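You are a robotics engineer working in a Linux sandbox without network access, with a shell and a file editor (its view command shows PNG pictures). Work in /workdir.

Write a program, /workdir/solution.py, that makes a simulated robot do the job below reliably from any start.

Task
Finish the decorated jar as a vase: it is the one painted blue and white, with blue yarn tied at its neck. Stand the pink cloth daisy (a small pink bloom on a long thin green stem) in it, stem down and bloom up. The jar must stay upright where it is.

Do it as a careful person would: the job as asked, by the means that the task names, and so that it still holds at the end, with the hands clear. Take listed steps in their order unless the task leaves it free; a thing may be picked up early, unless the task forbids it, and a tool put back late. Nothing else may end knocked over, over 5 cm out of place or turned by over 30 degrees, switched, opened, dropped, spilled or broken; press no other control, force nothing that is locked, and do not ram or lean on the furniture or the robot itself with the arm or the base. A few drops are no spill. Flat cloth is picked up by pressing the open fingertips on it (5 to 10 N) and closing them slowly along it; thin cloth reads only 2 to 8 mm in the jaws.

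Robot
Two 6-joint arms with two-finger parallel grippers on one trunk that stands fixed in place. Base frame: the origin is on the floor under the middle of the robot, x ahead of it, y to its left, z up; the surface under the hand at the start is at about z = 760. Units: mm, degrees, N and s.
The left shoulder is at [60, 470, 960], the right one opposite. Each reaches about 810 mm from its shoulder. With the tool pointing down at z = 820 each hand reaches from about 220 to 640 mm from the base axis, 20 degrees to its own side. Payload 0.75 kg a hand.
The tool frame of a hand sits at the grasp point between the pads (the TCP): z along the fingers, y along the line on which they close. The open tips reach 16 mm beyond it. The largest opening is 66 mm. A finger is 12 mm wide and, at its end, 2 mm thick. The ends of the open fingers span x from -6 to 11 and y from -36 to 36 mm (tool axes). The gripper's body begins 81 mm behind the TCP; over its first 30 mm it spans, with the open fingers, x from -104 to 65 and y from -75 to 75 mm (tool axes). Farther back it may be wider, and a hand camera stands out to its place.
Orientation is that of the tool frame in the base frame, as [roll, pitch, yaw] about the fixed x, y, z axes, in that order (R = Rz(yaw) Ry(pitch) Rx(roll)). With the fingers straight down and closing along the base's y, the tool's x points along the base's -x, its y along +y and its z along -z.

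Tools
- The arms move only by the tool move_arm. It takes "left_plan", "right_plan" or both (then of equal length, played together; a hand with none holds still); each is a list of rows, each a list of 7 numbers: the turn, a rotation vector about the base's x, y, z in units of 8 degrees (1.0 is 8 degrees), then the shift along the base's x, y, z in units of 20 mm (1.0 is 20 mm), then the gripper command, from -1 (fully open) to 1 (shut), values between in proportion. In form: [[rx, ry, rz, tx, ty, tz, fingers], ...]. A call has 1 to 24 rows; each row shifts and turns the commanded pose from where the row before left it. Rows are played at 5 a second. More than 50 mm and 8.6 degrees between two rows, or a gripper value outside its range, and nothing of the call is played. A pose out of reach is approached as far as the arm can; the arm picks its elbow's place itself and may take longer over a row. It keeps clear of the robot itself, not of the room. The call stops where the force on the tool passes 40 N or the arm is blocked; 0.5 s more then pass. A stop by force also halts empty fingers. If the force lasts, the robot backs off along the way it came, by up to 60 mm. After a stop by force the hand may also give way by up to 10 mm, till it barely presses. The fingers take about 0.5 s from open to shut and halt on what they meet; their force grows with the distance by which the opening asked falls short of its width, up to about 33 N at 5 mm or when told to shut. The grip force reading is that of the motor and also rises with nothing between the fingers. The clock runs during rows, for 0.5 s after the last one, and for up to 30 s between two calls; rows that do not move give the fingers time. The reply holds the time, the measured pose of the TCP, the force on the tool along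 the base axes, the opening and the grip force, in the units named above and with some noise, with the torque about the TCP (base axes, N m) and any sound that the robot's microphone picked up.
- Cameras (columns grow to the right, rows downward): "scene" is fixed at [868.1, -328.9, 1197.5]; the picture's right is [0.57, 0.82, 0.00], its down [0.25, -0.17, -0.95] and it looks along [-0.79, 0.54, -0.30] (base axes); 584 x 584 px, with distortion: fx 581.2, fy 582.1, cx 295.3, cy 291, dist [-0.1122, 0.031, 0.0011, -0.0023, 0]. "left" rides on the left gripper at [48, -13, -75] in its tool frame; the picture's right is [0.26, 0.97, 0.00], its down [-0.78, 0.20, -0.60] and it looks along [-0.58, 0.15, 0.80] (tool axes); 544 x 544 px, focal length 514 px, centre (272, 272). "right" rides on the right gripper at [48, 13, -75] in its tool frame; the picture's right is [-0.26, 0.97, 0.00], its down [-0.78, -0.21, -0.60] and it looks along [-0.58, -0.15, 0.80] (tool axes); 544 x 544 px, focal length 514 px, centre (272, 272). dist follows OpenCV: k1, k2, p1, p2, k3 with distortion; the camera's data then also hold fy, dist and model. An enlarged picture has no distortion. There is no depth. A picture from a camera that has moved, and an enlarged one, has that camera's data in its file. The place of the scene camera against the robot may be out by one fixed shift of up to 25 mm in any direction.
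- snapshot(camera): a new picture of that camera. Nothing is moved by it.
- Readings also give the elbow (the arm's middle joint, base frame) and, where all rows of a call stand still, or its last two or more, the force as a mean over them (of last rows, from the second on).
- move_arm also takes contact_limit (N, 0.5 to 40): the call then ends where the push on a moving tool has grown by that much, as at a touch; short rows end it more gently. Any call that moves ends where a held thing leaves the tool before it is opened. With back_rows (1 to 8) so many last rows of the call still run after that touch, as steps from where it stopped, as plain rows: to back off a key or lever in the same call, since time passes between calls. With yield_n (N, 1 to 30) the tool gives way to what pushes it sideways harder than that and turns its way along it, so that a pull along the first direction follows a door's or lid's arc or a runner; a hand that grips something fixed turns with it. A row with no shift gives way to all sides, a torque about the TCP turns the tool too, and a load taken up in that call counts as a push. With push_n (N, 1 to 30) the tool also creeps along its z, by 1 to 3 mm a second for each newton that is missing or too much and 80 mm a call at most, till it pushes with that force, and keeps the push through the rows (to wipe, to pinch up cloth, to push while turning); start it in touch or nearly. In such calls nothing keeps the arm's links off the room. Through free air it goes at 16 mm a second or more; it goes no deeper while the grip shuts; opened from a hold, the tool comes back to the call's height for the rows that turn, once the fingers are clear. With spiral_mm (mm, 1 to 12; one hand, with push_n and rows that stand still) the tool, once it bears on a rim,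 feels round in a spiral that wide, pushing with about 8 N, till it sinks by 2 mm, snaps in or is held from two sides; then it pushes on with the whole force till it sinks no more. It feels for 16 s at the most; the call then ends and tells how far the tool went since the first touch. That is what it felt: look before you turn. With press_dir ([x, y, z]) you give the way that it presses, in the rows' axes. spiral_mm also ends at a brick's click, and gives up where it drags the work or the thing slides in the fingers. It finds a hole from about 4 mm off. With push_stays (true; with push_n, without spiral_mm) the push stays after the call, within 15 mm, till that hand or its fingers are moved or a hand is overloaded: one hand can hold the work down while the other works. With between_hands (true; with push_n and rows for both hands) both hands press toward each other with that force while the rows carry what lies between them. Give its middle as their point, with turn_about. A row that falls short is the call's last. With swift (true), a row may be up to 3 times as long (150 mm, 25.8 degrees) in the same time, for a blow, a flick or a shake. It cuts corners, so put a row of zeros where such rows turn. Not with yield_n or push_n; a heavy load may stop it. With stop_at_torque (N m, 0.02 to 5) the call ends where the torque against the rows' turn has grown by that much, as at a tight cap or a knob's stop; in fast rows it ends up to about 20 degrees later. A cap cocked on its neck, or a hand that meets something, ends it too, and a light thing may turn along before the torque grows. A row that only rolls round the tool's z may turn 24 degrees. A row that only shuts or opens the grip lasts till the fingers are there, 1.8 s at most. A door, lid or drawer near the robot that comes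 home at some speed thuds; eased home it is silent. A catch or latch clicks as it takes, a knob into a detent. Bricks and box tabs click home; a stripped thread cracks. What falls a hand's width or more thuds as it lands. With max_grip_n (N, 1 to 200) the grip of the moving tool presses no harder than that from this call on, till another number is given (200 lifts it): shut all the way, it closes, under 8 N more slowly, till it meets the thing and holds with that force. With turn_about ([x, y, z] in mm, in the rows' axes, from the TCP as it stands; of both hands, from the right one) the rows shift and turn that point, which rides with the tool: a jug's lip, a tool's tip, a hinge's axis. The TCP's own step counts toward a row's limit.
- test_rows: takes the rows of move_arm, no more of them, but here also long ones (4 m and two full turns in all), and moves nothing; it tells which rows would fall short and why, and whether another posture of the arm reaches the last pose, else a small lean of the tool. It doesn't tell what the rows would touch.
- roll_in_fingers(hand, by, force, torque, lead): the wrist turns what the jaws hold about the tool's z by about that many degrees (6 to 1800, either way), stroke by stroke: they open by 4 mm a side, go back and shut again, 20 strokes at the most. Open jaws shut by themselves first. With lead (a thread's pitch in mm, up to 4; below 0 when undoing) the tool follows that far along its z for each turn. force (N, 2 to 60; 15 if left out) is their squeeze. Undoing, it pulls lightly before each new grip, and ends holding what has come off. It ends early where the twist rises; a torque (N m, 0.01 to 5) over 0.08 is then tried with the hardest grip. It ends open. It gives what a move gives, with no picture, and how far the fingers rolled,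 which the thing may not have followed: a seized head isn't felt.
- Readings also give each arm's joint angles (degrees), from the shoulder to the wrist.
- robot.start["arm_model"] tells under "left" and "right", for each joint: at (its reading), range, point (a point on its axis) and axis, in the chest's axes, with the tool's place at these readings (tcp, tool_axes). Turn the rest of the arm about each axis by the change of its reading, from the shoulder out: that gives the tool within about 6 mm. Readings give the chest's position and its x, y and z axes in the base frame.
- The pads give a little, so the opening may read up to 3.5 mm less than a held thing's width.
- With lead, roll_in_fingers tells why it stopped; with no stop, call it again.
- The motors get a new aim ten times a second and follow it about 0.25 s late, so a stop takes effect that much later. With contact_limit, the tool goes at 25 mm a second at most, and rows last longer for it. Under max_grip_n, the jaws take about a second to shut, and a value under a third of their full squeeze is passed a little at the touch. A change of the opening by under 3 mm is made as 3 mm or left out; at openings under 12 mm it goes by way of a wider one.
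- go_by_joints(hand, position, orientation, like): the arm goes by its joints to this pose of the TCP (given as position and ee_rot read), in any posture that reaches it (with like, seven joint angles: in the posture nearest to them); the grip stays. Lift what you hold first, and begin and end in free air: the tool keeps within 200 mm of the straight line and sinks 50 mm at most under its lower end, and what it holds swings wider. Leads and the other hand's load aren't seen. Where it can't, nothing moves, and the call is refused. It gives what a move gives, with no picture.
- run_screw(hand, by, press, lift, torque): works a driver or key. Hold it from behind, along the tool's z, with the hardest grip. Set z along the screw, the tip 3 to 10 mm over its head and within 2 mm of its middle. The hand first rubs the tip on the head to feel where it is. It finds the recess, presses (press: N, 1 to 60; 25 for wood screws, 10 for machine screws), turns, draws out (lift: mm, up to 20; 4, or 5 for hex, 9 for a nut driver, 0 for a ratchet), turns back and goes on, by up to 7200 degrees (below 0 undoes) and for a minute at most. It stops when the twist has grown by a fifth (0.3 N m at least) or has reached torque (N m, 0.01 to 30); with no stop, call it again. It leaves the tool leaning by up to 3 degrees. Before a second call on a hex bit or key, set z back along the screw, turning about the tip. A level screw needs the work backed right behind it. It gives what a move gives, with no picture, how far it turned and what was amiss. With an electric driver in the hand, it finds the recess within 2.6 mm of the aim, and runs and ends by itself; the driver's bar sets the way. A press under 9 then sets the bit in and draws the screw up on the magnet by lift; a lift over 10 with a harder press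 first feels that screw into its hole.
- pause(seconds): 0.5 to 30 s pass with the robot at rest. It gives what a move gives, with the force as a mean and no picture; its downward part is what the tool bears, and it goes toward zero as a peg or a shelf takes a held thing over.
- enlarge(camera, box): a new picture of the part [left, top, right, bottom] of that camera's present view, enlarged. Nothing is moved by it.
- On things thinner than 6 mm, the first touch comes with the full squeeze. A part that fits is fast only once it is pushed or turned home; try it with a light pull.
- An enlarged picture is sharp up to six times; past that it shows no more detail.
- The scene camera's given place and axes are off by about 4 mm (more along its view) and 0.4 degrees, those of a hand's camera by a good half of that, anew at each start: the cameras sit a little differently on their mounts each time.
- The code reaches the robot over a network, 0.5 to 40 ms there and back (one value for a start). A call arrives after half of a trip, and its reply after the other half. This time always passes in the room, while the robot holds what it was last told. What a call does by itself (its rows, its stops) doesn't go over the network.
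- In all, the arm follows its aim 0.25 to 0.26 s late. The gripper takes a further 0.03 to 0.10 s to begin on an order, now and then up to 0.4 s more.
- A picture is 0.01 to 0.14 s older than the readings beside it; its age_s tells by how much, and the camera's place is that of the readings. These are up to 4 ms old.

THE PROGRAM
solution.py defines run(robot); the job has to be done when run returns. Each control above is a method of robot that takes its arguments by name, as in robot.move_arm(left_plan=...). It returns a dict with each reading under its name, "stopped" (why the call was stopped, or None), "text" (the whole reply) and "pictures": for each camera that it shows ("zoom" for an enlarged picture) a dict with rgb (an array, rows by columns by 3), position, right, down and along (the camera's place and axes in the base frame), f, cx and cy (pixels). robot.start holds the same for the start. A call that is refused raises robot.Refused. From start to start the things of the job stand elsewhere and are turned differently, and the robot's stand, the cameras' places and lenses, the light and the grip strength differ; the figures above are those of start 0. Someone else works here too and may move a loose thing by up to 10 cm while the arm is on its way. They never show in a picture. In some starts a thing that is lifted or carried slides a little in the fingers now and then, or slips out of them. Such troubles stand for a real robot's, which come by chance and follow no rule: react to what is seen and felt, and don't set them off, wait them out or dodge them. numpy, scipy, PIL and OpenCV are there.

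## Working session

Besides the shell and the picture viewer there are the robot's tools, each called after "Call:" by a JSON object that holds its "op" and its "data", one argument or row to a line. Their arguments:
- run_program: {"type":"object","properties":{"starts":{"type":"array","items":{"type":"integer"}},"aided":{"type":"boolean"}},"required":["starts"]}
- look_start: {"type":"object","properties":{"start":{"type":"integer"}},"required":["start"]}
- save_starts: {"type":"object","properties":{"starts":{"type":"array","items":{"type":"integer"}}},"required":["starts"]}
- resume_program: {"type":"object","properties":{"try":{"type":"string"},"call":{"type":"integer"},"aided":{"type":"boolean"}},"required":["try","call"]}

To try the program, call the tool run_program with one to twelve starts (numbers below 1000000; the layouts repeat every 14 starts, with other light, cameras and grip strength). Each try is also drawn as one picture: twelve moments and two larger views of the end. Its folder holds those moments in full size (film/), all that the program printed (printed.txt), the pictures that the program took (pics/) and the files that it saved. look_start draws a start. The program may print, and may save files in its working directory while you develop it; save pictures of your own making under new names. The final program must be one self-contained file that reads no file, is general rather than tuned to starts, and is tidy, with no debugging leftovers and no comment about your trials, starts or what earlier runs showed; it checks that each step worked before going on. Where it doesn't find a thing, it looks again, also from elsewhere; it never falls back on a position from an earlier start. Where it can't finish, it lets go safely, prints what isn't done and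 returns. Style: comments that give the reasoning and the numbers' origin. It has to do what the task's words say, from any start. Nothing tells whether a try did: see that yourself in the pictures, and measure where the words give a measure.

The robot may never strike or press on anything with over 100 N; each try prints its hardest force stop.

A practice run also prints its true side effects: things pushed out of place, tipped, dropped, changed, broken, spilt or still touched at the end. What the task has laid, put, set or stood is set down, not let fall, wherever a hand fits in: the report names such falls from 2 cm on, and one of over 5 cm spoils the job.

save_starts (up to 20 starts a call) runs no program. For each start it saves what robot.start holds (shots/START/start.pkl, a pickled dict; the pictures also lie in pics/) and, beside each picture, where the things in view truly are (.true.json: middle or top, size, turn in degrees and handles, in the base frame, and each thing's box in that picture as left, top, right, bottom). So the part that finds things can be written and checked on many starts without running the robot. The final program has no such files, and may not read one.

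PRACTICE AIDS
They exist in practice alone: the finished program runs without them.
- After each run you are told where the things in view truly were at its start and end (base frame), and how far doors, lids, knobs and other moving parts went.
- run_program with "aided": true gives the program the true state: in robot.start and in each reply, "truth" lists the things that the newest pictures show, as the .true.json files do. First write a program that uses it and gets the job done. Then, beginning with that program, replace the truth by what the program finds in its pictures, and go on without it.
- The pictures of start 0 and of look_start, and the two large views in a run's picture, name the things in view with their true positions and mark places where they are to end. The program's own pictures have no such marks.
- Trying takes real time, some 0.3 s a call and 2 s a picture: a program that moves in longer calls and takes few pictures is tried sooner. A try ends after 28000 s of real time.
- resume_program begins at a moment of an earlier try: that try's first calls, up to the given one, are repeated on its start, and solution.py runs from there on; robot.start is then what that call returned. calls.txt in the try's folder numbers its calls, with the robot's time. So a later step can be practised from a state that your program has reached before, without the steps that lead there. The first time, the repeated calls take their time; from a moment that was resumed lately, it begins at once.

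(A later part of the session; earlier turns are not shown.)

```bash
cd /workdir && sed -n 1,330p dev/p3.py
```

```text
def ways_to_lay(arm, hold, choices, jar):
    """Yields (resting Rod, tool pose, joint angles over it) for each of the choices that the arm can lay down."""
    for daisy in choices:
        if distance(daisy.at(np.linspace(0, DAISY_LENGTH, 8)), jar).min() < 110:  # Leaves a hand's room by the jar.
            continue
        rotation = align(hold.axis, daisy.axis)
        rotation = turn(daisy.axis, angle_about(daisy.axis, rotation[:, 2], -UP)) @ rotation
        position = daisy.tip + 3 * UP - rotation @ hold.tip
        joints = arm.solve_all([(position + HOVER * UP, rotation), (position, rotation)])
        if joints is not None and room(arm.balls(joints, hold)[:, :-8], jar).min() > 8:
            if route(arm, arm.joints, joints[0], jar) is not None:
                yield daisy, (position, rotation), joints[0]


# ---------------------------------------------------------------- the job

class Job:
    """The steps of the job, and what is known of the room."""

    def __init__(self, robot):
        self.robot = robot
        self.arms = [Arm(robot, name) for name in ("left", "right")]
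        self.hand = self.arms[0]  # The arm that handles the daisy; the free one only looks.
        picture = robot.start["pictures"]["scene"]
        self.scene = View(picture, Station("scene", picture["position"]))
        self.survey = Survey()
        self.survey.add(self.scene)
        self.cloth = Cloth()
        self.jar, self.jar_seen = None, False  # Where it was seen last, and whether that was in the newest look.
        self.daisy = self.last_place = None  # The resting daisy, and where to begin a search for it.
        self.grasp = self.pinched = None  # The newest Grasp, and the daisy in the tool's true axes as it was taken.
        self.picks, self.pinches = [], []  # Each Pick begun, with its daisy's top, and where the fingers have closed.
        self.headings = []  # Those on which the present hold has been brought over the jar.
        self.maybe_in_jar = False  # The daisy has been carried there and not been laid down since.
        self.way_out = []  # Tool poses that lead from where the hand is into free air.

    def other(self, arm):
        return self.arms[arm is self.arms[0]]

    @property
    def free(self):
        return self.other(self.hand)

    def in_reach(self, places):
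        """Within an arm's 810 mm, give or take the error of a first look."""
        return np.min([distance(places[..., :2], arm.shoulder[:2]) for arm in self.arms], 0) < 830

    # ------------------------------------------------------------ moving

    def go(self, arm, joints):
        """Swings an arm to these joint angles; the other one makes way if it has to."""
        other = self.other(arm)
        for _ in range(2):
            path = route(arm, arm.joints, joints, self.jar, other.balls())
            if path is not None and room(arm.balls(joints), None, other.balls()).min() > 10:
                return arm.follow(path)
            self.park(other)
        raise Trouble(f"there is no clear way for the {arm.name} arm")

    def park(self, arm):
        """Takes a hand out of the way: fingers down, high up, ahead of its own shoulder."""
        joints = arm.solve(arm.shoulder + [300, 0, 140], turn(level(90), 180))
        path = route(arm, arm.joints, joints, self.jar, self.other(arm).balls())
        if path is not None:
            arm.follow(path)

    def back_out(self):
        while self.way_out:
            self.hand.straight(*self.way_out.pop(0), step=12)

    def aim(self, arm, target, slope, points=None, eyes=(), busy=None):
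        """Points a hand's camera at the target. False if it cannot be done.

        It should see the points past the other arm, from another side than the eyes do, and it has to stay clear
        of the joint angles that the other arm will be busy in.
        """
        other = self.other(arm)
        points = target if points is None else points
        busy = other.balls(busy)
        obstacles = other.balls()[0]
        if self.jar is not None:  # The daisy may be standing in it.
            obstacles = np.r_[obstacles, bloom_zone(self.jar)]
        keep_out = np.r_[obstacles, busy.reshape(-1, 4)]
        options = []
        for cost, eye, joints in viewpoints(arm, target, slope):
            balls = arm.balls(joints)
            # The hand keeps higher than anything that stands on a craft table.
            if room(balls, self.jar, keep_out).min() > 40 and balls[0, 12:, 2].min() > TABLE_Z + 230:
                cost += 3 * max(15 - sight(eye, points, busy[0]), 0)
                cost += 2 * max(15 - sight(self.scene.eye, points, balls), 0)
                cost += sum(max(75 - acute(flat(e - target), flat(eye - target)), 0) ** 2 / 40 for e in eyes)
                options.append((cost, joints))
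        for _, joints in sorted(options, key=lambda o: o[0])[:8]:
            path = route(arm, arm.joints, joints, self.jar, obstacles)
            if path is not None:
                arm.follow(path)
                return True
        return False

    def watch_jar(self, busy, eyes):
        """Points the free hand's camera at the air over the jar, so flatly that it sees a hanging stem's length."""
        return self.aim(self.free, np.r_[self.jar[:2], STANDING_Z], 28, over_mouth(self.jar), eyes, busy)

    # ------------------------------------------------------------ looking

    def take(self, name, box=None):
        """A new View of a camera's picture, or of a part of it."""
        arm = next((a for a in self.arms if a.name == name), None)
        if arm and arm.moved:  # Till the cloth tells better, the hand's error is taken to be as before.
            arm.station, arm.moved = Station(name, arm.position, arm.station.error), False
        station = arm.station if arm else self.scene.station
        if box is None:
            view = View(self.robot.snapshot(camera=name)["pictures"][name], station)
        else:
            view = View(self.robot.enlarge(camera=name, box=box)["pictures"]["zoom"], station)
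        # All else hangs on the scene camera, so it gets more ties than a hand.
        if station.matches < (60 if arm else 250):
            self.survey.add(view)
        return view

    def enlarge(self, view, points, margin=45):
        """A sharper View round the points, or the same one if that would gain nothing."""
        pixels = view.project(points)
        if not view.inside(np.r_[pixels, [pixels.mean(0)]]).any():
            return view
        pad = margin * view.scale(points.mean(0))
        low, high = np.maximum(pixels.min(0) - pad, 0), np.minimum(pixels.max(0) + pad, view.size)
        half = max((high - low).max(), view.size[0] / 6) / 2  # Past six times there is no more detail.
        if half > 0.4 * view.size[0]:
            return view
        middle = np.clip((low + high) / 2, half, view.size - half)
        return self.take(view.station.name, [int(v) for v in np.r_[middle - half, middle + half]])

    def look(self, arms, points=None):
        """New Views of the scene camera and of these hands, enlarged round the points.

        The jar is found anew each time, since someone may move it.
        """
        reply = self.robot.pause(seconds=0.5)  # Pictures are older than their readings; at rest that does no harm.
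        for arm in self.arms:
            arm.read(reply)
        wide = [self.take(name) for name in ["scene"] + [arm.name for arm in arms]]
        close = wide if points is None else [self.enlarge(view, points) for view in wide]
        views = tied(list(dict.fromkeys(wide + close)))
        for view in views:
            self.cloth.add(view)
        jar = find_jar(views, self.in_reach)
        self.jar_seen = jar is not None
        if self.jar_seen:
            self.jar = jar
        return close

    def spot_daisy(self, views):
        """The resting daisy, or None if no view shows 40 mm of its stem, which is more than the print can feign."""
        def examine(view, bloom):
            close = self.enlarge(view, bloom + DAISY_LENGTH * level(np.arange(0, 360, 30)), 10)
            bloom = min(blooms_at(close, bloom[2]), key=lambda b: distance(b, bloom), default=bloom)
            return resting_daisy(close, bloom)

        # A bloom may hang over the table's edge or be propped up. Two cameras have to agree on that, stem and all.
        for bloom in filter(self.in_reach, blooms_in_space(tied(views))):
            if abs(bloom[2] - LYING_Z) > 10 and TABLE_Z - 20 < bloom[2] < STANDING_Z - 30:
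                best, second = sorted((examine(view, bloom) for view in tied(views)), key=lambda f: -f.seen)[:2]
                if best.seen > 40 and second.seen > 20 and angle_between(best.rod.axis, second.rod.axis) < 20:
                    return best.rod
        # To a single camera, a daisy in the jar looks like one that lies behind it.
        found = [examine(view, bloom) for view in views for bloom in filter(self.in_reach, blooms_at(view, LYING_Z))
                 if not self.maybe_in_jar or sight(view.eye, bloom, bloom_zone(self.jar)) > 0]
        best = max(found, key=lambda f: f.seen, default=None)
        return best.rod if best and best.seen > 40 else None

    def stands(self):
        """Whether the daisy is seen standing in the jar. An arm may hide it, so the hands try other sides in turn."""
        middle = np.r_[self.jar[:2], STANDING_Z]
        points = np.r_[middle + 70 * level(np.arange(0, 360, 90)), [self.jar + 90 * UP]]
        views = []
        for arm in (self.free, self.hand, self.free, self.hand):
            if views and not self.aim(arm, middle, 30, points, [view.eye for view in views]):
                continue
            views = [v for v in views if v.station.name != "scene"] + tied(self.look([arm], points))
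            if any(stands_in(self.jar, bloom, views) for bloom in blooms_in_space(views)):
                return True
        return False

    def search(self):
        """Yields at once, and then each time that a hand's camera has been pointed at another place.

        The places last known come first, then the rest of the cloth within reach, nearest first.
        """
        yield
        known = [p for p in (self.last_place, self.jar) if p is not None]
        first = (known + [self.hand.position])[0]
        rest = sorted(filter(self.in_reach, self.cloth.places()), key=lambda p: distance(p, first))
        seen = []
        for place in known + rest:
            # From 420 mm a hand's camera takes in 220 mm to each side.
            if len(seen) < 12 and all(distance(place, p) > 170 for p in seen):
                seen.append(place)
                # Shut fingers hide the middle of the picture, so an open hand is preferred.
                arms = sorted(self.arms, key=lambda a: distance(a.shoulder, place) + 400 * (a.grip == SHUT))
                if any(self.aim(arm, place, 60) for arm in arms):
                    yield

    def locate(self):
        """Finds the jar and the resting daisy."""
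        daisy = None
        for moves, _ in enumerate(self.search()):
            daisy = self.spot_daisy(self.look(self.arms)) or daisy
            if daisy and self.jar is not None:
                self.daisy, self.last_place = daisy, daisy.at(60)
                # Along a flat line of sight the scene camera's 25 mm make 80 on the table, too much for a hand
                # beside the jar. Till the cloth has tied it to a hand, up to three more looks are worth their time.
                if self.scene.station.matches or moves > 2:
                    return
        raise Trouble("the jar was not found" if self.jar is None else "the daisy was not found")

    # ------------------------------------------------------------ picking up and laying down

    def follow_daisy(self, first):
        """Finds the resting daisy again from close by. Returns the hand's own View.

        That one has to show the stem: what error is left in its pose is the fingers' too, and cancels. The first
        look allows for the error of a far view. A shift along the stem shows only in the bloom, so that is needed as
        well, unless the hand has come so low that its picture ends short of it.
        """
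        views = self.look(self.arms if first else [self.hand], self.daisy.ends())
        own = next(v for v in views if v.station is self.hand.station)
        pivot, slide, span = self.grasp.from_top, 35 if first else 15, (18, DAISY_LENGTH - 8)
        slack = np.array([25, 25, 3, 25, 25, 0.7])  # The tip is on the table, and the bloom nearly as high as thought.
        traces = traces_near([own], self.daisy, pivot, 20, slide, span)
        if traces:
            others = [v for v in tied(views) if v is not own]
            traces += traces_near(others, fuse(self.daisy, traces, slack), pivot, 8, 12, span)[:1]
            rod = fuse(self.daisy, traces, slack)
            fit, slid = slide_to_bloom([own] + others, rod, 2 * slide)
            if fit > 0.2 or not (first or own.shows(rod.top)):
                self.daisy = slid if fit > 0.2 else rod
                return own
        raise Trouble("the daisy is no longer where it was seen")

    def pick_up(self):
        """Takes the daisy by its stem and lifts it."""
        if not any(reaches_jar(arm, self.jar) for arm in self.arms):
            raise Trouble("the jar is out of reach")
        failed = [pick for pick, top in self.picks if distance(top, self.daisy.top) < 20]
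        plan = plan_pick(self.arms, self.daisy, self.jar, self.scene.eye, failed)
        if plan is None:
            raise Trouble("no hand can take the daisy where it lies")
        self.picks.append((plan, self.daisy.top))
        self.hand, self.grasp, self.headings = plan.arm, plan.grasp, []
        hand, self.free.grip = self.hand, OPEN
        # The free hand takes its post first, so that the daisy spends no more time in the air than it must.
        if not (plan.carry and self.watch_jar(plan.carry.postures(), [self.scene.eye])):
            self.park(self.free)
        hand.grip = AJAR
        self.go(hand, plan.hover)
        # Down in stages, each corrected by a look, till a look from the lowest one moves the grasp by less than the
        # narrowed fingers allow. At 16 mm the fingertips are still above the stem.
        for stage, height in enumerate((40, 16, 16, 16, 16)):
            before = self.daisy.at(self.grasp.from_top)
            view = self.follow_daisy(first=stage == 0)
            pose = grasp_pose(self.daisy, self.grasp, yarn_under(view, self.daisy, self.grasp))
            position, rotation = hand.station.reading_for(*pose)
            # The hand's error is known now, so the margin that was kept for it may be used.
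            if hand.solve(position, rotation, least=-5) is None:
                raise Trouble("the grasp is out of reach")
            if jar_gap(hand_balls(*pose), self.jar) < 0:
                raise Trouble("the jar is in the hand's way")
            self.way_out = [(position + (HOVER + 15) * UP, rotation)]
            hand.settle(*approach(position, rotation, height))
            if stage > 1 and distance(before, self.daisy.at(self.grasp.from_top)) < 8:
                break
        hand.fingers(NARROW)
        # The hand's height is known to about 3 mm. That is too little for a stem that lies flat, or that has been
        # missed here before, so then the fingertips feel for the table.
        lies_flat = self.daisy.at(self.grasp.from_top)[2] < TABLE_Z + 7
        missed = any(distance(p, pose[0]) < 15 for p in self.pinches)
        for lower in (0, 2, 4, 6, 8) if lies_flat or missed else (0,):
            hand.settle(position - lower * UP, rotation, within=1.5)
            if hand.touches():
                break
        self.pinches.append(pose[0])
        hand.hold = self.pinched = self.daisy.held_by(*pose)
        hand.fingers(SHUT, max_grip_n=SQUEEZE)
        self.back_out()
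        # A camera on the bloom's side sees the lifted bloom in line with where it lay, and is not asked.
        views = self.look([hand if self.grasp.side < 0 else self.free], self.daisy.ends())
        if slide_to_bloom(views, self.daisy, 10)[0] > 0.15 or not self.holds():
            # The fingers may have caught something else, so they open only when they are down again.
            self.put_down(position + 8 * UP, rotation)
            raise Trouble("the daisy did not come up with the fingers")

    def put_down(self, position, rotation):
        """Lowers the hand to this pose over the table, opens it and lifts it away."""
        hand = self.hand
        self.way_out = [(position + (HOVER + 15) * UP, rotation)]
        # The last piece is not corrected, which could press on the table.
        hand.settle(position + 12 * UP, rotation, within=3)
        hand.straight(position, rotation, step=5)
        hand.hold, self.maybe_in_jar = None, False
        hand.fingers(AJAR)
        self.back_out()

    def true_hold(self):
        """The daisy in the tool's true axes: it can swing about the pinch, but the pinch stays between the pads."""
        return self.pinched.turned(self.grasp.from_top, self.hand.hold.axis)

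    def lay_down(self, to_take_again):
        """Lays the daisy on bare cloth near by; if asked, so that a hand can take it from there to the jar."""
        hand = self.hand
        held = hand.hold.placed(hand.position, hand.rotation)
        choices = [Rod.resting(np.r_[place[:2], LYING_Z], heading)
                   for place in filter(self.in_reach, self.cloth.places()) for heading in range(0, 360, 30)]
        choices.sort(key=lambda c: distance(c.top, [self.jar, held.top]).sum() + angle_between(c.axis, held.axis))
        ways = ways_to_lay(hand, self.true_hold(), filter(self.cloth.is_bare_round, choices), self.jar)
        for laid, pose, hover in itertools.islice(ways, 60):
            plan = plan_pick(self.arms, laid, self.jar, self.scene.eye) if to_take_again else None
            if not to_take_again or (plan and plan.carry):
                self.go(hand, hover)
                self.look([hand])  # Tells the hand's error in this posture.
                self.check_hold()
                self.last_place = laid.at(60)
                return self.put_down(*hand.station.reading_for(*pose))
        raise Trouble("there is no place to lay the daisy down")

    def holds(self):
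        """Whether the daisy is in the fingers.

        Fingers that squeeze and yet stay apart have it. But the pads give by as much as the stem is thick, so they
        may also read as if empty. Unless the robot has felt a slip, the hand's own camera is then asked for the piece
```

```bash
cd /workdir && sed -n 330,700p dev/p3.py; cat dev/tail.py
```

```text
        may also read as if empty. Unless the robot has felt a slip, the hand's own camera is then asked for the piece
        that sticks out on its side, be it stem or bloom, and last the other cameras.
        """
        hand, pivot = self.hand, self.grasp.from_top
        if hand.gap > STEM_RADIUS / 2 and hand.squeeze > SQUEEZE / 3:
            return True
        if hand.slipped:
            return False
        view = View(self.robot.snapshot(camera=hand.name)["pictures"][hand.name], Station(hand.name, hand.position))
        rod = self.pinched.placed(hand.position, hand.rotation)
        span = pivot - self.grasp.side * np.array([12, 36])
        # A quarter of that piece is more than chance gives; a held bloom fills 3 % of the picture.
        if trace(view, rod, pivot, unit(rod.at(pivot) - view.eye), 25, 6, span).seen > 6:
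            return True
        if self.grasp.side > 0 and view.pink.mean() > 0.015:
            return True
        rod = hand.hold.placed(hand.position, hand.rotation)
        traces = traces_near(tied(self.look([self.free], rod.ends())), rod, pivot, 60, 32, (20, DAISY_LENGTH - 8))
        # The fingers may hide the bloom; then it takes more stem than would stick out of the jar.
        return any(t.seen > 100 or slide_to_bloom([t.view], t.rod, 40)[0] > 0.2 for t in traces)

    def check_hold(self):
        if not self.holds():
            self.hand.hold, self.last_place = None, np.r_[self.hand.position[:2], TABLE_Z]
            raise Trouble("the daisy has left the fingers")

    # ------------------------------------------------------------ standing it in the jar

    def measure(self, thorough):
        """Finds the held daisy with the cameras that stand by, and brings the hand's hold up to date.

        A thorough look allows for the hand's whole error and for a swing in the fingers, and needs the stem from
        two sides and the jar as well. The others only follow the part that is still above the rim.
        Returns the Rod, and whether its bloom was seen.
        """
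        self.check_hold()
        hand, pivot = self.hand, self.grasp.from_top
        guess = hand.hold.placed(hand.position, hand.rotation)
        span = pivot + 15, np.clip(guess.top[2] - TABLE_Z - JAR_HEIGHT, pivot + 45, DAISY_LENGTH - 8)
        swing, slide = (60, 32) if thorough else (15, 9)
        views, traces, tried = [], [], []
        for last in (False, False, True):
            from_scene, from_hand = self.look([self.free], np.r_[guess.ends(), [self.jar + 90 * UP]])
            new = [v for v in tied([from_scene, from_hand]) if all(distance(v.eye, old.eye) > 20 for old in views)]
            views += new
            tried.append(from_hand.eye)
            traces += traces_near(new, guess, pivot, swing, slide, span)
            # At 18 degrees between two views, half a millimetre in each makes 2 mm in depth.
            if not thorough or (spread_of(traces) > 18 and self.jar_seen):
                break
            if last or not self.watch_jar(None, [t.view.eye for t in traces] + tried):
                raise Trouble("the held stem and the jar were not seen from two sides")
        rod = fuse(guess, traces)
        fit, slid = slide_to_bloom(views, rod, 40 if thorough else 20)
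        rod = slid if fit > 0.15 else rod
        hand.hold = rod.held_by(hand.position, hand.rotation)
        return rod, fit > 0.15

    def bring_over_jar(self):
        """Carries the daisy till its stem hangs plumb, 25 mm over the mouth. Returns the fingers' heading.

        Returns None if this hold will not do: it is out of reach, too low for the rim, or has failed three times.
        """
        hand, heading, failed = self.hand, None, list(self.headings)
        self.look([self.free])
        for _ in range(8):
            if len(failed) > 2 or rim_gap(self.true_hold(), self.jar) < 0:
                return None
            usable = heading in dict(insertions(hand, hand.hold, self.jar))
            pose = upright_pose(hand.hold, heading, self.jar, JAR_HEIGHT + 25) if usable else None
            if pose and distance(pose[0], hand.position) < 70:
                hand.settle(*pose, step=12)
            else:
                carry = plan_carry(hand, hand.joints, hand.hold, self.jar, self.scene.eye, failed)
                if carry is None:
                    return None
                heading, self.maybe_in_jar = carry.heading, True
                self.headings = failed + [heading]
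                in_the_way = room(self.free.balls(), None, hand.balls(carry.postures())).min() < 20
                if in_the_way or not self.free.faces(np.r_[self.jar[:2], STANDING_Z]):
                    self.watch_jar(carry.postures(), [self.scene.eye])
                self.go(hand, carry.joints[0])
            rod, bloom_seen = self.measure(thorough=True)
            # That leaves the stem some 20 mm of the mouth to each side.
            if distance(rod.tip, self.jar + (JAR_HEIGHT + 25) * UP) < 6 and angle_between(rod.axis, UP) < 4:
                if not bloom_seen:  # The tip's height is reckoned from it; a wrong one would let the daisy fall.
                    raise Trouble("the bloom is not seen over the fingers")
                return heading
        raise Trouble("the stem does not come to rest over the mouth")

    def stand_in_jar(self, heading):
        """Lowers the stem to the jar's floor, lets go and draws the hand back."""
        hand, jar = self.hand, self.jar
        self.way_out = [upright_pose(hand.hold, heading, jar, JAR_HEIGHT + 40)]
        try:
            # Looks when the tip is through the neck, and before the leaves get there.
            for height in (JAR_HEIGHT - 25, 55):
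                hand.settle(*upright_pose(hand.hold, heading, jar, height), within=3)
                in_mouth = self.measure(thorough=False)[0].at_height(TABLE_Z + JAR_HEIGHT)
                # The hand now hides part of the jar, so only a plain shift of it is believed.
                if distance(self.jar, jar) > 20 or distance(in_mouth[:2], jar[:2]) > MOUTH_RADIUS - 10:
                    raise Trouble("the stem is not in the middle of the mouth")
            # The joints' friction is already taken up on this way down, and a correction could push the jar.
            for height, step in ((JAR_FLOOR + 14, 8), (JAR_FLOOR + 1, 4)):
                hand.straight(*upright_pose(hand.hold, heading, jar, height, LEAN), step)
        except Trouble:
            # A daisy that leaves the fingers here is in the jar, and lifting the hand could pull it out.
            if hand.hold and self.holds():
                raise
        hand.hold, self.last_place = None, self.jar
        back = hand.position - RETREAT * level(heading)
        self.way_out = [(back, hand.rotation), (back + RETREAT * UP, hand.rotation)]
        hand.fingers(OPEN)
        self.back_out()

    # ------------------------------------------------------------ the whole

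    def work(self):
        """One go at whatever is left of the job. True when the daisy is seen standing in the jar."""
        self.back_out()
        if self.hand.hold:
            self.check_hold()
        elif self.maybe_in_jar and self.stands():
            return True
        else:
            self.locate()
            self.pick_up()
        heading = self.bring_over_jar()
        if heading is None:
            self.lay_down(to_take_again=True)
            return False
        self.stand_in_jar(heading)
        return self.stands()

    def give_up(self):
        self.back_out()
        if self.hand.hold:
            self.lay_down(to_take_again=False)


def run(robot):
    failures = (Trouble, robot.Refused, np.linalg.LinAlgError, cv2.error)
    job, troubles = Job(robot), Counter()
    # Most troubles pass with another go; one that comes a fifth time will not.
    for _ in range(15):
        try:
            if job.work():
                print("The daisy stands in the jar.")
                return
        except failures as trouble:
            print("Trouble:", trouble)
            troubles[str(trouble)] += 1
            if troubles[str(trouble)] == 5:
                break
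    try:
        job.give_up()
    except failures as trouble:
        print("Trouble:", trouble)
    print("Not done: the daisy was not seen standing in the jar.")


# ======== dev only ========
import pickle, io, time, traceback, functools
np.set_printoptions(precision=1, suppress=True, linewidth=250)
_lines = []
class Log:
    def __init__(s, robot): s.r=robot; s.start=robot.start; s.Refused=robot.Refused; s.log=[('start',{},robot.start,'start')]; s.tag=''; s.clock=0
    def __getattr__(s, name):
        def f(**kw):
            out=getattr(s.r,name)(**kw)
            tag=[fr.name for fr in traceback.extract_stack() if fr.name in ('locate','pick_up','bring_over_jar','stand_in_jar','stands','lay_down','holds')]
            s.log.append((name,kw,out,tag[-1] if tag else '')); s.clock=out.get('clock',s.clock)
            if out.get('stopped'): say('STOPPED',out['stopped'])
            if 'sound' in out.get('text',''): say('SOUND',[l for l in out['text'].split('\n') if 'sound' in l])
            return out
        return f
_robot=None
def say(*words):
    b=io.StringIO(); print(f'[{len(_robot.log)-1} {_robot.clock:.0f}s]' if _robot else '',*words,file=b); _lines.append(b.getvalue().replace('\n',' ').replace('array','').replace('np.float32','').replace('np.float64',''))
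def _wrap(owner,name,after,before=None):
    old=owner[name] if isinstance(owner,dict) else getattr(owner,name)
    @functools.wraps(old)
    def f(*a,**k):
        pre=before(*a,**k) if before else None
        out=old(*a,**k); after(out,pre,*a,**k); return out
    if isinstance(owner,dict): owner[name]=f
    else: setattr(owner,name,f)
G=globals()
_wrap(Job,'look',lambda o,p,s,*a,**k: say('look',[(v.station.name[0],v.station.matches,v.station.error) for v in o],'jar',s.jar if s.jar_seen else None))
_wrap(Job,'aim',lambda o,p,s,arm,*a,**k: say('aim',arm.name,o,arm.joints))
_wrap(Job,'park',lambda o,p,s,arm: say('park',arm.name))
_wrap(Job,'spot_daisy',lambda o,p,s,v: say('spot',o and o.ends()))
_wrap(Job,'stands',lambda o,p,s,*a: say('stands',o))
_wrap(Job,'holds',lambda o,p,s: say('holds',o,'gap',s.hand.gap,'calls',len(_robot.log)-p),lambda s:len(_robot.log))
_wrap(Job,'follow_daisy',lambda o,p,s,**k: say('  lying moved',s.daisy.at(s.grasp.from_top)-p.at(s.grasp.from_top),'height',s.daisy.at([s.grasp.from_top,DAISY_LENGTH])[:,2]-TABLE_Z),lambda s,**k:s.daisy)
_wrap(Job,'measure',lambda o,p,s,thorough: say('  held tip',o[0].tip-s.jar,'moved',o[0].ends()-p.ends(),'tilt',round(angle_between(o[0].axis,UP),1),'swing',round(angle_between(s.hand.hold.axis,s.pinched.axis)),'rimgap',round(rim_gap(s.true_hold(),s.jar))),lambda s,thorough:s.hand.hold.placed(s.hand.position,s.hand.rotation))
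_wrap(Job,'put_down',lambda o,p,s,*a: say('PUT DOWN'))
_wrap(Arm,'fingers',lambda o,p,s,g,**k: say('fingers',g,'gap',s.gap,'at',s.position))
_wrap(Arm,'settle',lambda o,p,s,pos,rot,*a,**k: say('    settle left',pos-s.position,'calls',len(_robot.log)-p),lambda *a,**k:len(_robot.log))
_wrap(G,'plan_pick',lambda o,p,*a: say('plan',o and (round(o.cost),o.arm.name,tuple(o.grasp),o.carry and o.carry.heading),'cpu',round(time.process_time()-p,1)),lambda *a:time.process_time())
_wrap(G,'traces_near',lambda o,p,views,*a: say('    traces',[v.station.name[0] for v in views],[(t.view.station.name[0],round(t.seen),round(np.ptp(t.marks))) for t in o],'spread',round(spread_of(o))))
_wrap(G,'slide_to_bloom',lambda o,p,views,rod,reach: say('    bloom',round(float(o[0]),2),'slid',round((o[1].top-rod.top)@rod.axis,1)))
_wrap(G,'resting_daisy',lambda o,p,view,bloom: say('   resting',view.station.name,round(o.seen),o.rod.ends()))
_wrap(G,'yarn_under',lambda o,p,*a: o and say('    yarn under'))
_wrap(G,'stands_in',lambda o,p,jar,bloom,views: say('    stands_in',o,bloom-jar))
_print=print
def print(*a,**k):
    _print(*a,**k)
    if 'file' not in k: say('PRINT',*a)
#HOOK
_run=run
def run(robot):
    global _robot
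    _robot=Log(robot); t=time.process_time()
    try: _run(_robot)
    finally:
        pickle.dump(_robot.log,open('log.pkl','wb')); open('say.txt','w').write('\n'.join(_lines)+'\n'); _print('cpu',round(time.process_time()-t))
```

Call:
{"op": "run_program", "data": {
  "starts": [538,552,566,580,594,608,622,636,650,664,678,692]
}}

```text
start 538: the program ran to its end; ended at 75 s after 85 calls; force stops 0; side effects: none; picture: runs/050_start538/film.png
truly, at the start (base frame, mm): cloth daisy middle [498.0, 105.0, 781.0], turned 75.0 degrees; leaf-patterned jar middle [458.0, -85.0, 827.0], turned 63.0 degrees; length of yarn middle [487.0, -241.0, 708.0]
truly, at the end (base frame, mm): cloth daisy middle [456.0, -90.0, 869.0], turned -27.0 degrees; leaf-patterned jar middle [458.0, -85.0, 827.0], turned 63.0 degrees; length of yarn middle [487.0, -241.0, 708.0]
truly, parts that move: banding wheel head turns from 0 (shut) to 360 (open) degrees: -0 at the start, -0 to -0 on the way, -0 at the end
The daisy stands in the jar.
cpu 8

start 552: the program ran to its end; ended at 94 s after 102 calls; force stops 0; side effects: none; picture: runs/050_start552/film.png
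truly, at the start (base frame, mm): cloth daisy middle [498.0, 105.0, 781.0], turned 75.0 degrees; leaf-patterned jar middle [458.0, -85.0, 827.0], turned 63.0 degrees
truly, at the end (base frame, mm): cloth daisy middle [456.0, -90.0, 869.0], turned -28.0 degrees; leaf-patterned jar middle [458.0, -85.0, 827.0], turned 63.0 degrees
truly, parts that move: banding wheel head turns from 0 (shut) to 360 (open) degrees: -0 at the start, -0 to -0 on the way, -0 at the end
The daisy stands in the jar.
cpu 10

start 566: the program ran to its end; ended at 82 s after 105 calls; force stops 0; side effects: none; picture: runs/050_start566/film.png
truly, at the start (base frame, mm): cloth daisy middle [498.0, 105.0, 781.0], turned 75.0 degrees; leaf-patterned jar middle [458.0, -85.0, 827.0], turned 63.0 degrees
truly, at the end (base frame, mm): cloth daisy middle [470.0, -82.0, 865.0], turned -43.0 degrees; leaf-patterned jar middle [458.0, -85.0, 827.0], turned 63.0 degrees; length of yarn middle [487.0, -241.0, 708.0]
truly, parts that move: banding wheel head turns from 0 (shut) to 360 (open) degrees: -0 at the start, -0 to -0 on the way, -0 at the end
Trouble: the daisy is no longer where it was seen
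The daisy stands in the jar.
cpu 12

start 580: the program ran to its end; ended at 76 s after 87 calls; force stops 0; side effects: none; picture: runs/050_start580/film.png
truly, at the start (base frame, mm): cloth daisy middle [498.0, 105.0, 781.0], turned 75.0 degrees; leaf-patterned jar middle [458.0, -85.0, 827.0], turned 63.0 degrees
truly, at the end (base frame, mm): cloth daisy middle [463.0, -83.0, 868.0], turned -40.0 degrees; leaf-patterned jar middle [458.0, -85.0, 827.0], turned 63.0 degrees; length of yarn middle [487.0, -241.0, 708.0]
truly, parts that move: banding wheel head turns from 0 (shut) to 360 (open) degrees: -0 at the start, -0 to -0 on the way, -0 at the end
The daisy stands in the jar.
cpu 8

start 594: the program ran to its end; ended at 76 s after 87 calls; force stops 0; side effects: none; picture: runs/050_start594/film.png
truly, at the start (base frame, mm): cloth daisy middle [498.0, 105.0, 781.0], turned 75.0 degrees; leaf-patterned jar middle [458.0, -85.0, 827.0], turned 63.0 degrees; length of yarn middle [487.0, -241.0, 708.0]
truly, at the end (base frame, mm): cloth daisy middle [457.0, -88.0, 869.0], turned -17.0 degrees; leaf-patterned jar middle [458.0, -85.0, 827.0], turned 63.0 degrees; length of yarn middle [487.0, -241.0, 708.0]
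truly, parts that move: banding wheel head turns from 0 (shut) to 360 (open) degrees: -0 at the start, -0 to -0 on the way, -0 at the end
The daisy stands in the jar.
cpu 9

start 608: the program ran to its end; ended at 78 s after 86 calls; force stops 0; side effects: none; picture: runs/050_start608/film.png
truly, at the start (base frame, mm): cloth daisy middle [498.0, 105.0, 781.0], turned 75.0 degrees; leaf-patterned jar middle [458.0, -85.0, 827.0], turned 63.0 degrees
truly, at the end (base frame, mm): cloth daisy middle [456.0, -90.0, 869.0], turned -20.0 degrees; leaf-patterned jar middle [458.0, -85.0, 827.0], turned 63.0 degrees; length of yarn middle [487.0, -242.0, 708.0]
truly, parts that move: banding wheel head turns from 0 (shut) to 360 (open) degrees: -0 at the start, -0 to -0 on the way, -0 at the end
The daisy stands in the jar.
cpu 9

start 622: the program ran to its end; ended at 144 s after 195 calls; force stops 0; side effects: daisy was dropped, not set down; picture: runs/050_start622/film.png
truly, at the start (base frame, mm): cloth daisy middle [498.0, 105.0, 781.0], turned 75.0 degrees; leaf-patterned jar middle [458.0, -85.0, 827.0], turned 63.0 degrees; length of yarn middle [487.0, -241.0, 708.0]
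truly, at the end (base frame, mm): cloth daisy middle [650.0, 29.0, 779.0], turned 19.0 degrees; leaf-patterned jar middle [458.0, -85.0, 827.0], turned 63.0 degrees
truly, parts that move: banding wheel head turns from 0 (shut) to 360 (open) degrees: -0 at the start, -0 to -0 on the way, -0 at the end
Trouble: the left arm stopped in row 6 (left hand): the held thing left the tool; the commanded pose is now the measured one
Trouble: the daisy has left the fingers
Trouble: no hand can take the daisy where it lies
Trouble: no hand can take the daisy where it lies
Trouble: no hand can take the daisy where it lies
Trouble: no hand can take the daisy where it lies
Trouble: no hand can take the daisy where it lies
Not done: the daisy was not seen standing in the jar.
cpu 31

start 636: the program ran to its end; ended at 75 s after 90 calls; force stops 0; side effects: none; picture: runs/050_start636/film.png
truly, at the start (base frame, mm): cloth daisy middle [498.0, 105.0, 781.0], turned 75.0 degrees; leaf-patterned jar middle [458.0, -85.0, 827.0], turned 63.0 degrees
truly, at the end (base frame, mm): cloth daisy middle [455.0, -91.0, 869.0], turned -24.0 degrees; leaf-patterned jar middle [458.0, -85.0, 827.0], turned 63.0 degrees; length of yarn middle [487.0, -241.0, 708.0]
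truly, parts that move: banding wheel head turns from 0 (shut) to 360 (open) degrees: -0 at the start, -0 to -0 on the way, -0 at the end
The daisy stands in the jar.
cpu 8

start 650: the program ran to its end; ended at 76 s after 93 calls; force stops 0; side effects: none; picture: runs/050_start650/film.png
truly, at the start (base frame, mm): cloth daisy middle [498.0, 105.0, 781.0], turned 75.0 degrees; leaf-patterned jar middle [458.0, -85.0, 827.0], turned 63.0 degrees
truly, at the end (base frame, mm): cloth daisy middle [456.0, -89.0, 869.0], turned -22.0 degrees; leaf-patterned jar middle [458.0, -85.0, 827.0], turned 63.0 degrees; length of yarn middle [488.0, -241.0, 708.0]
truly, parts that move: banding wheel head turns from 0 (shut) to 360 (open) degrees: -0 at the start, -0 to -0 on the way, -0 at the end
The daisy stands in the jar.
cpu 8

start 664: the program ran to its end; ended at 73 s after 84 calls; force stops 0; side effects: none; picture: runs/050_start664/film.png
truly, at the start (base frame, mm): cloth daisy middle [498.0, 105.0, 781.0], turned 75.0 degrees; leaf-patterned jar middle [458.0, -85.0, 827.0], turned 63.0 degrees
truly, at the end (base frame, mm): cloth daisy middle [457.0, -87.0, 869.0], turned -28.0 degrees; leaf-patterned jar middle [458.0, -85.0, 827.0], turned 63.0 degrees; length of yarn middle [488.0, -241.0, 708.0]
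truly, parts that move: banding wheel head turns from 0 (shut) to 360 (open) degrees: -0 at the start, -0 to -0 on the way, -0 at the end
The daisy stands in the jar.
cpu 7

start 678: the program ran to its end; ended at 77 s after 93 calls; force stops 0; side effects: none; picture: runs/050_start678/film.png
truly, at the start (base frame, mm): cloth daisy middle [498.0, 105.0, 781.0], turned 75.0 degrees; leaf-patterned jar middle [458.0, -85.0, 827.0], turned 63.0 degrees
truly, at the end (base frame, mm): cloth daisy middle [458.0, -86.0, 869.0], turned -35.0 degrees; leaf-patterned jar middle [458.0, -85.0, 827.0], turned 63.0 degrees; length of yarn middle [487.0, -241.0, 708.0]
truly, parts that move: banding wheel head turns from 0 (shut) to 360 (open) degrees: -0 at the start, -0 to -0 on the way, -0 at the end
The daisy stands in the jar.
cpu 7

start 692: the program ran to its end; ended at 73 s after 85 calls; force stops 0; side effects: none; picture: runs/050_start692/film.png
truly, at the start (base frame, mm): cloth daisy middle [498.0, 105.0, 781.0], turned 75.0 degrees; leaf-patterned jar middle [458.0, -85.0, 827.0], turned 63.0 degrees
truly, at the end (base frame, mm): cloth daisy middle [455.0, -90.0, 869.0], turned -27.0 degrees; leaf-patterned jar middle [458.0, -85.0, 827.0], turned 63.0 degrees; length of yarn middle [487.0, -241.0, 708.0]
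truly, parts that move: banding wheel head turns from 0 (shut) to 360 (open) degrees: -0 at the start, -0 to -0 on the way, -0 at the end
The daisy stands in the jar.
cpu 7
```

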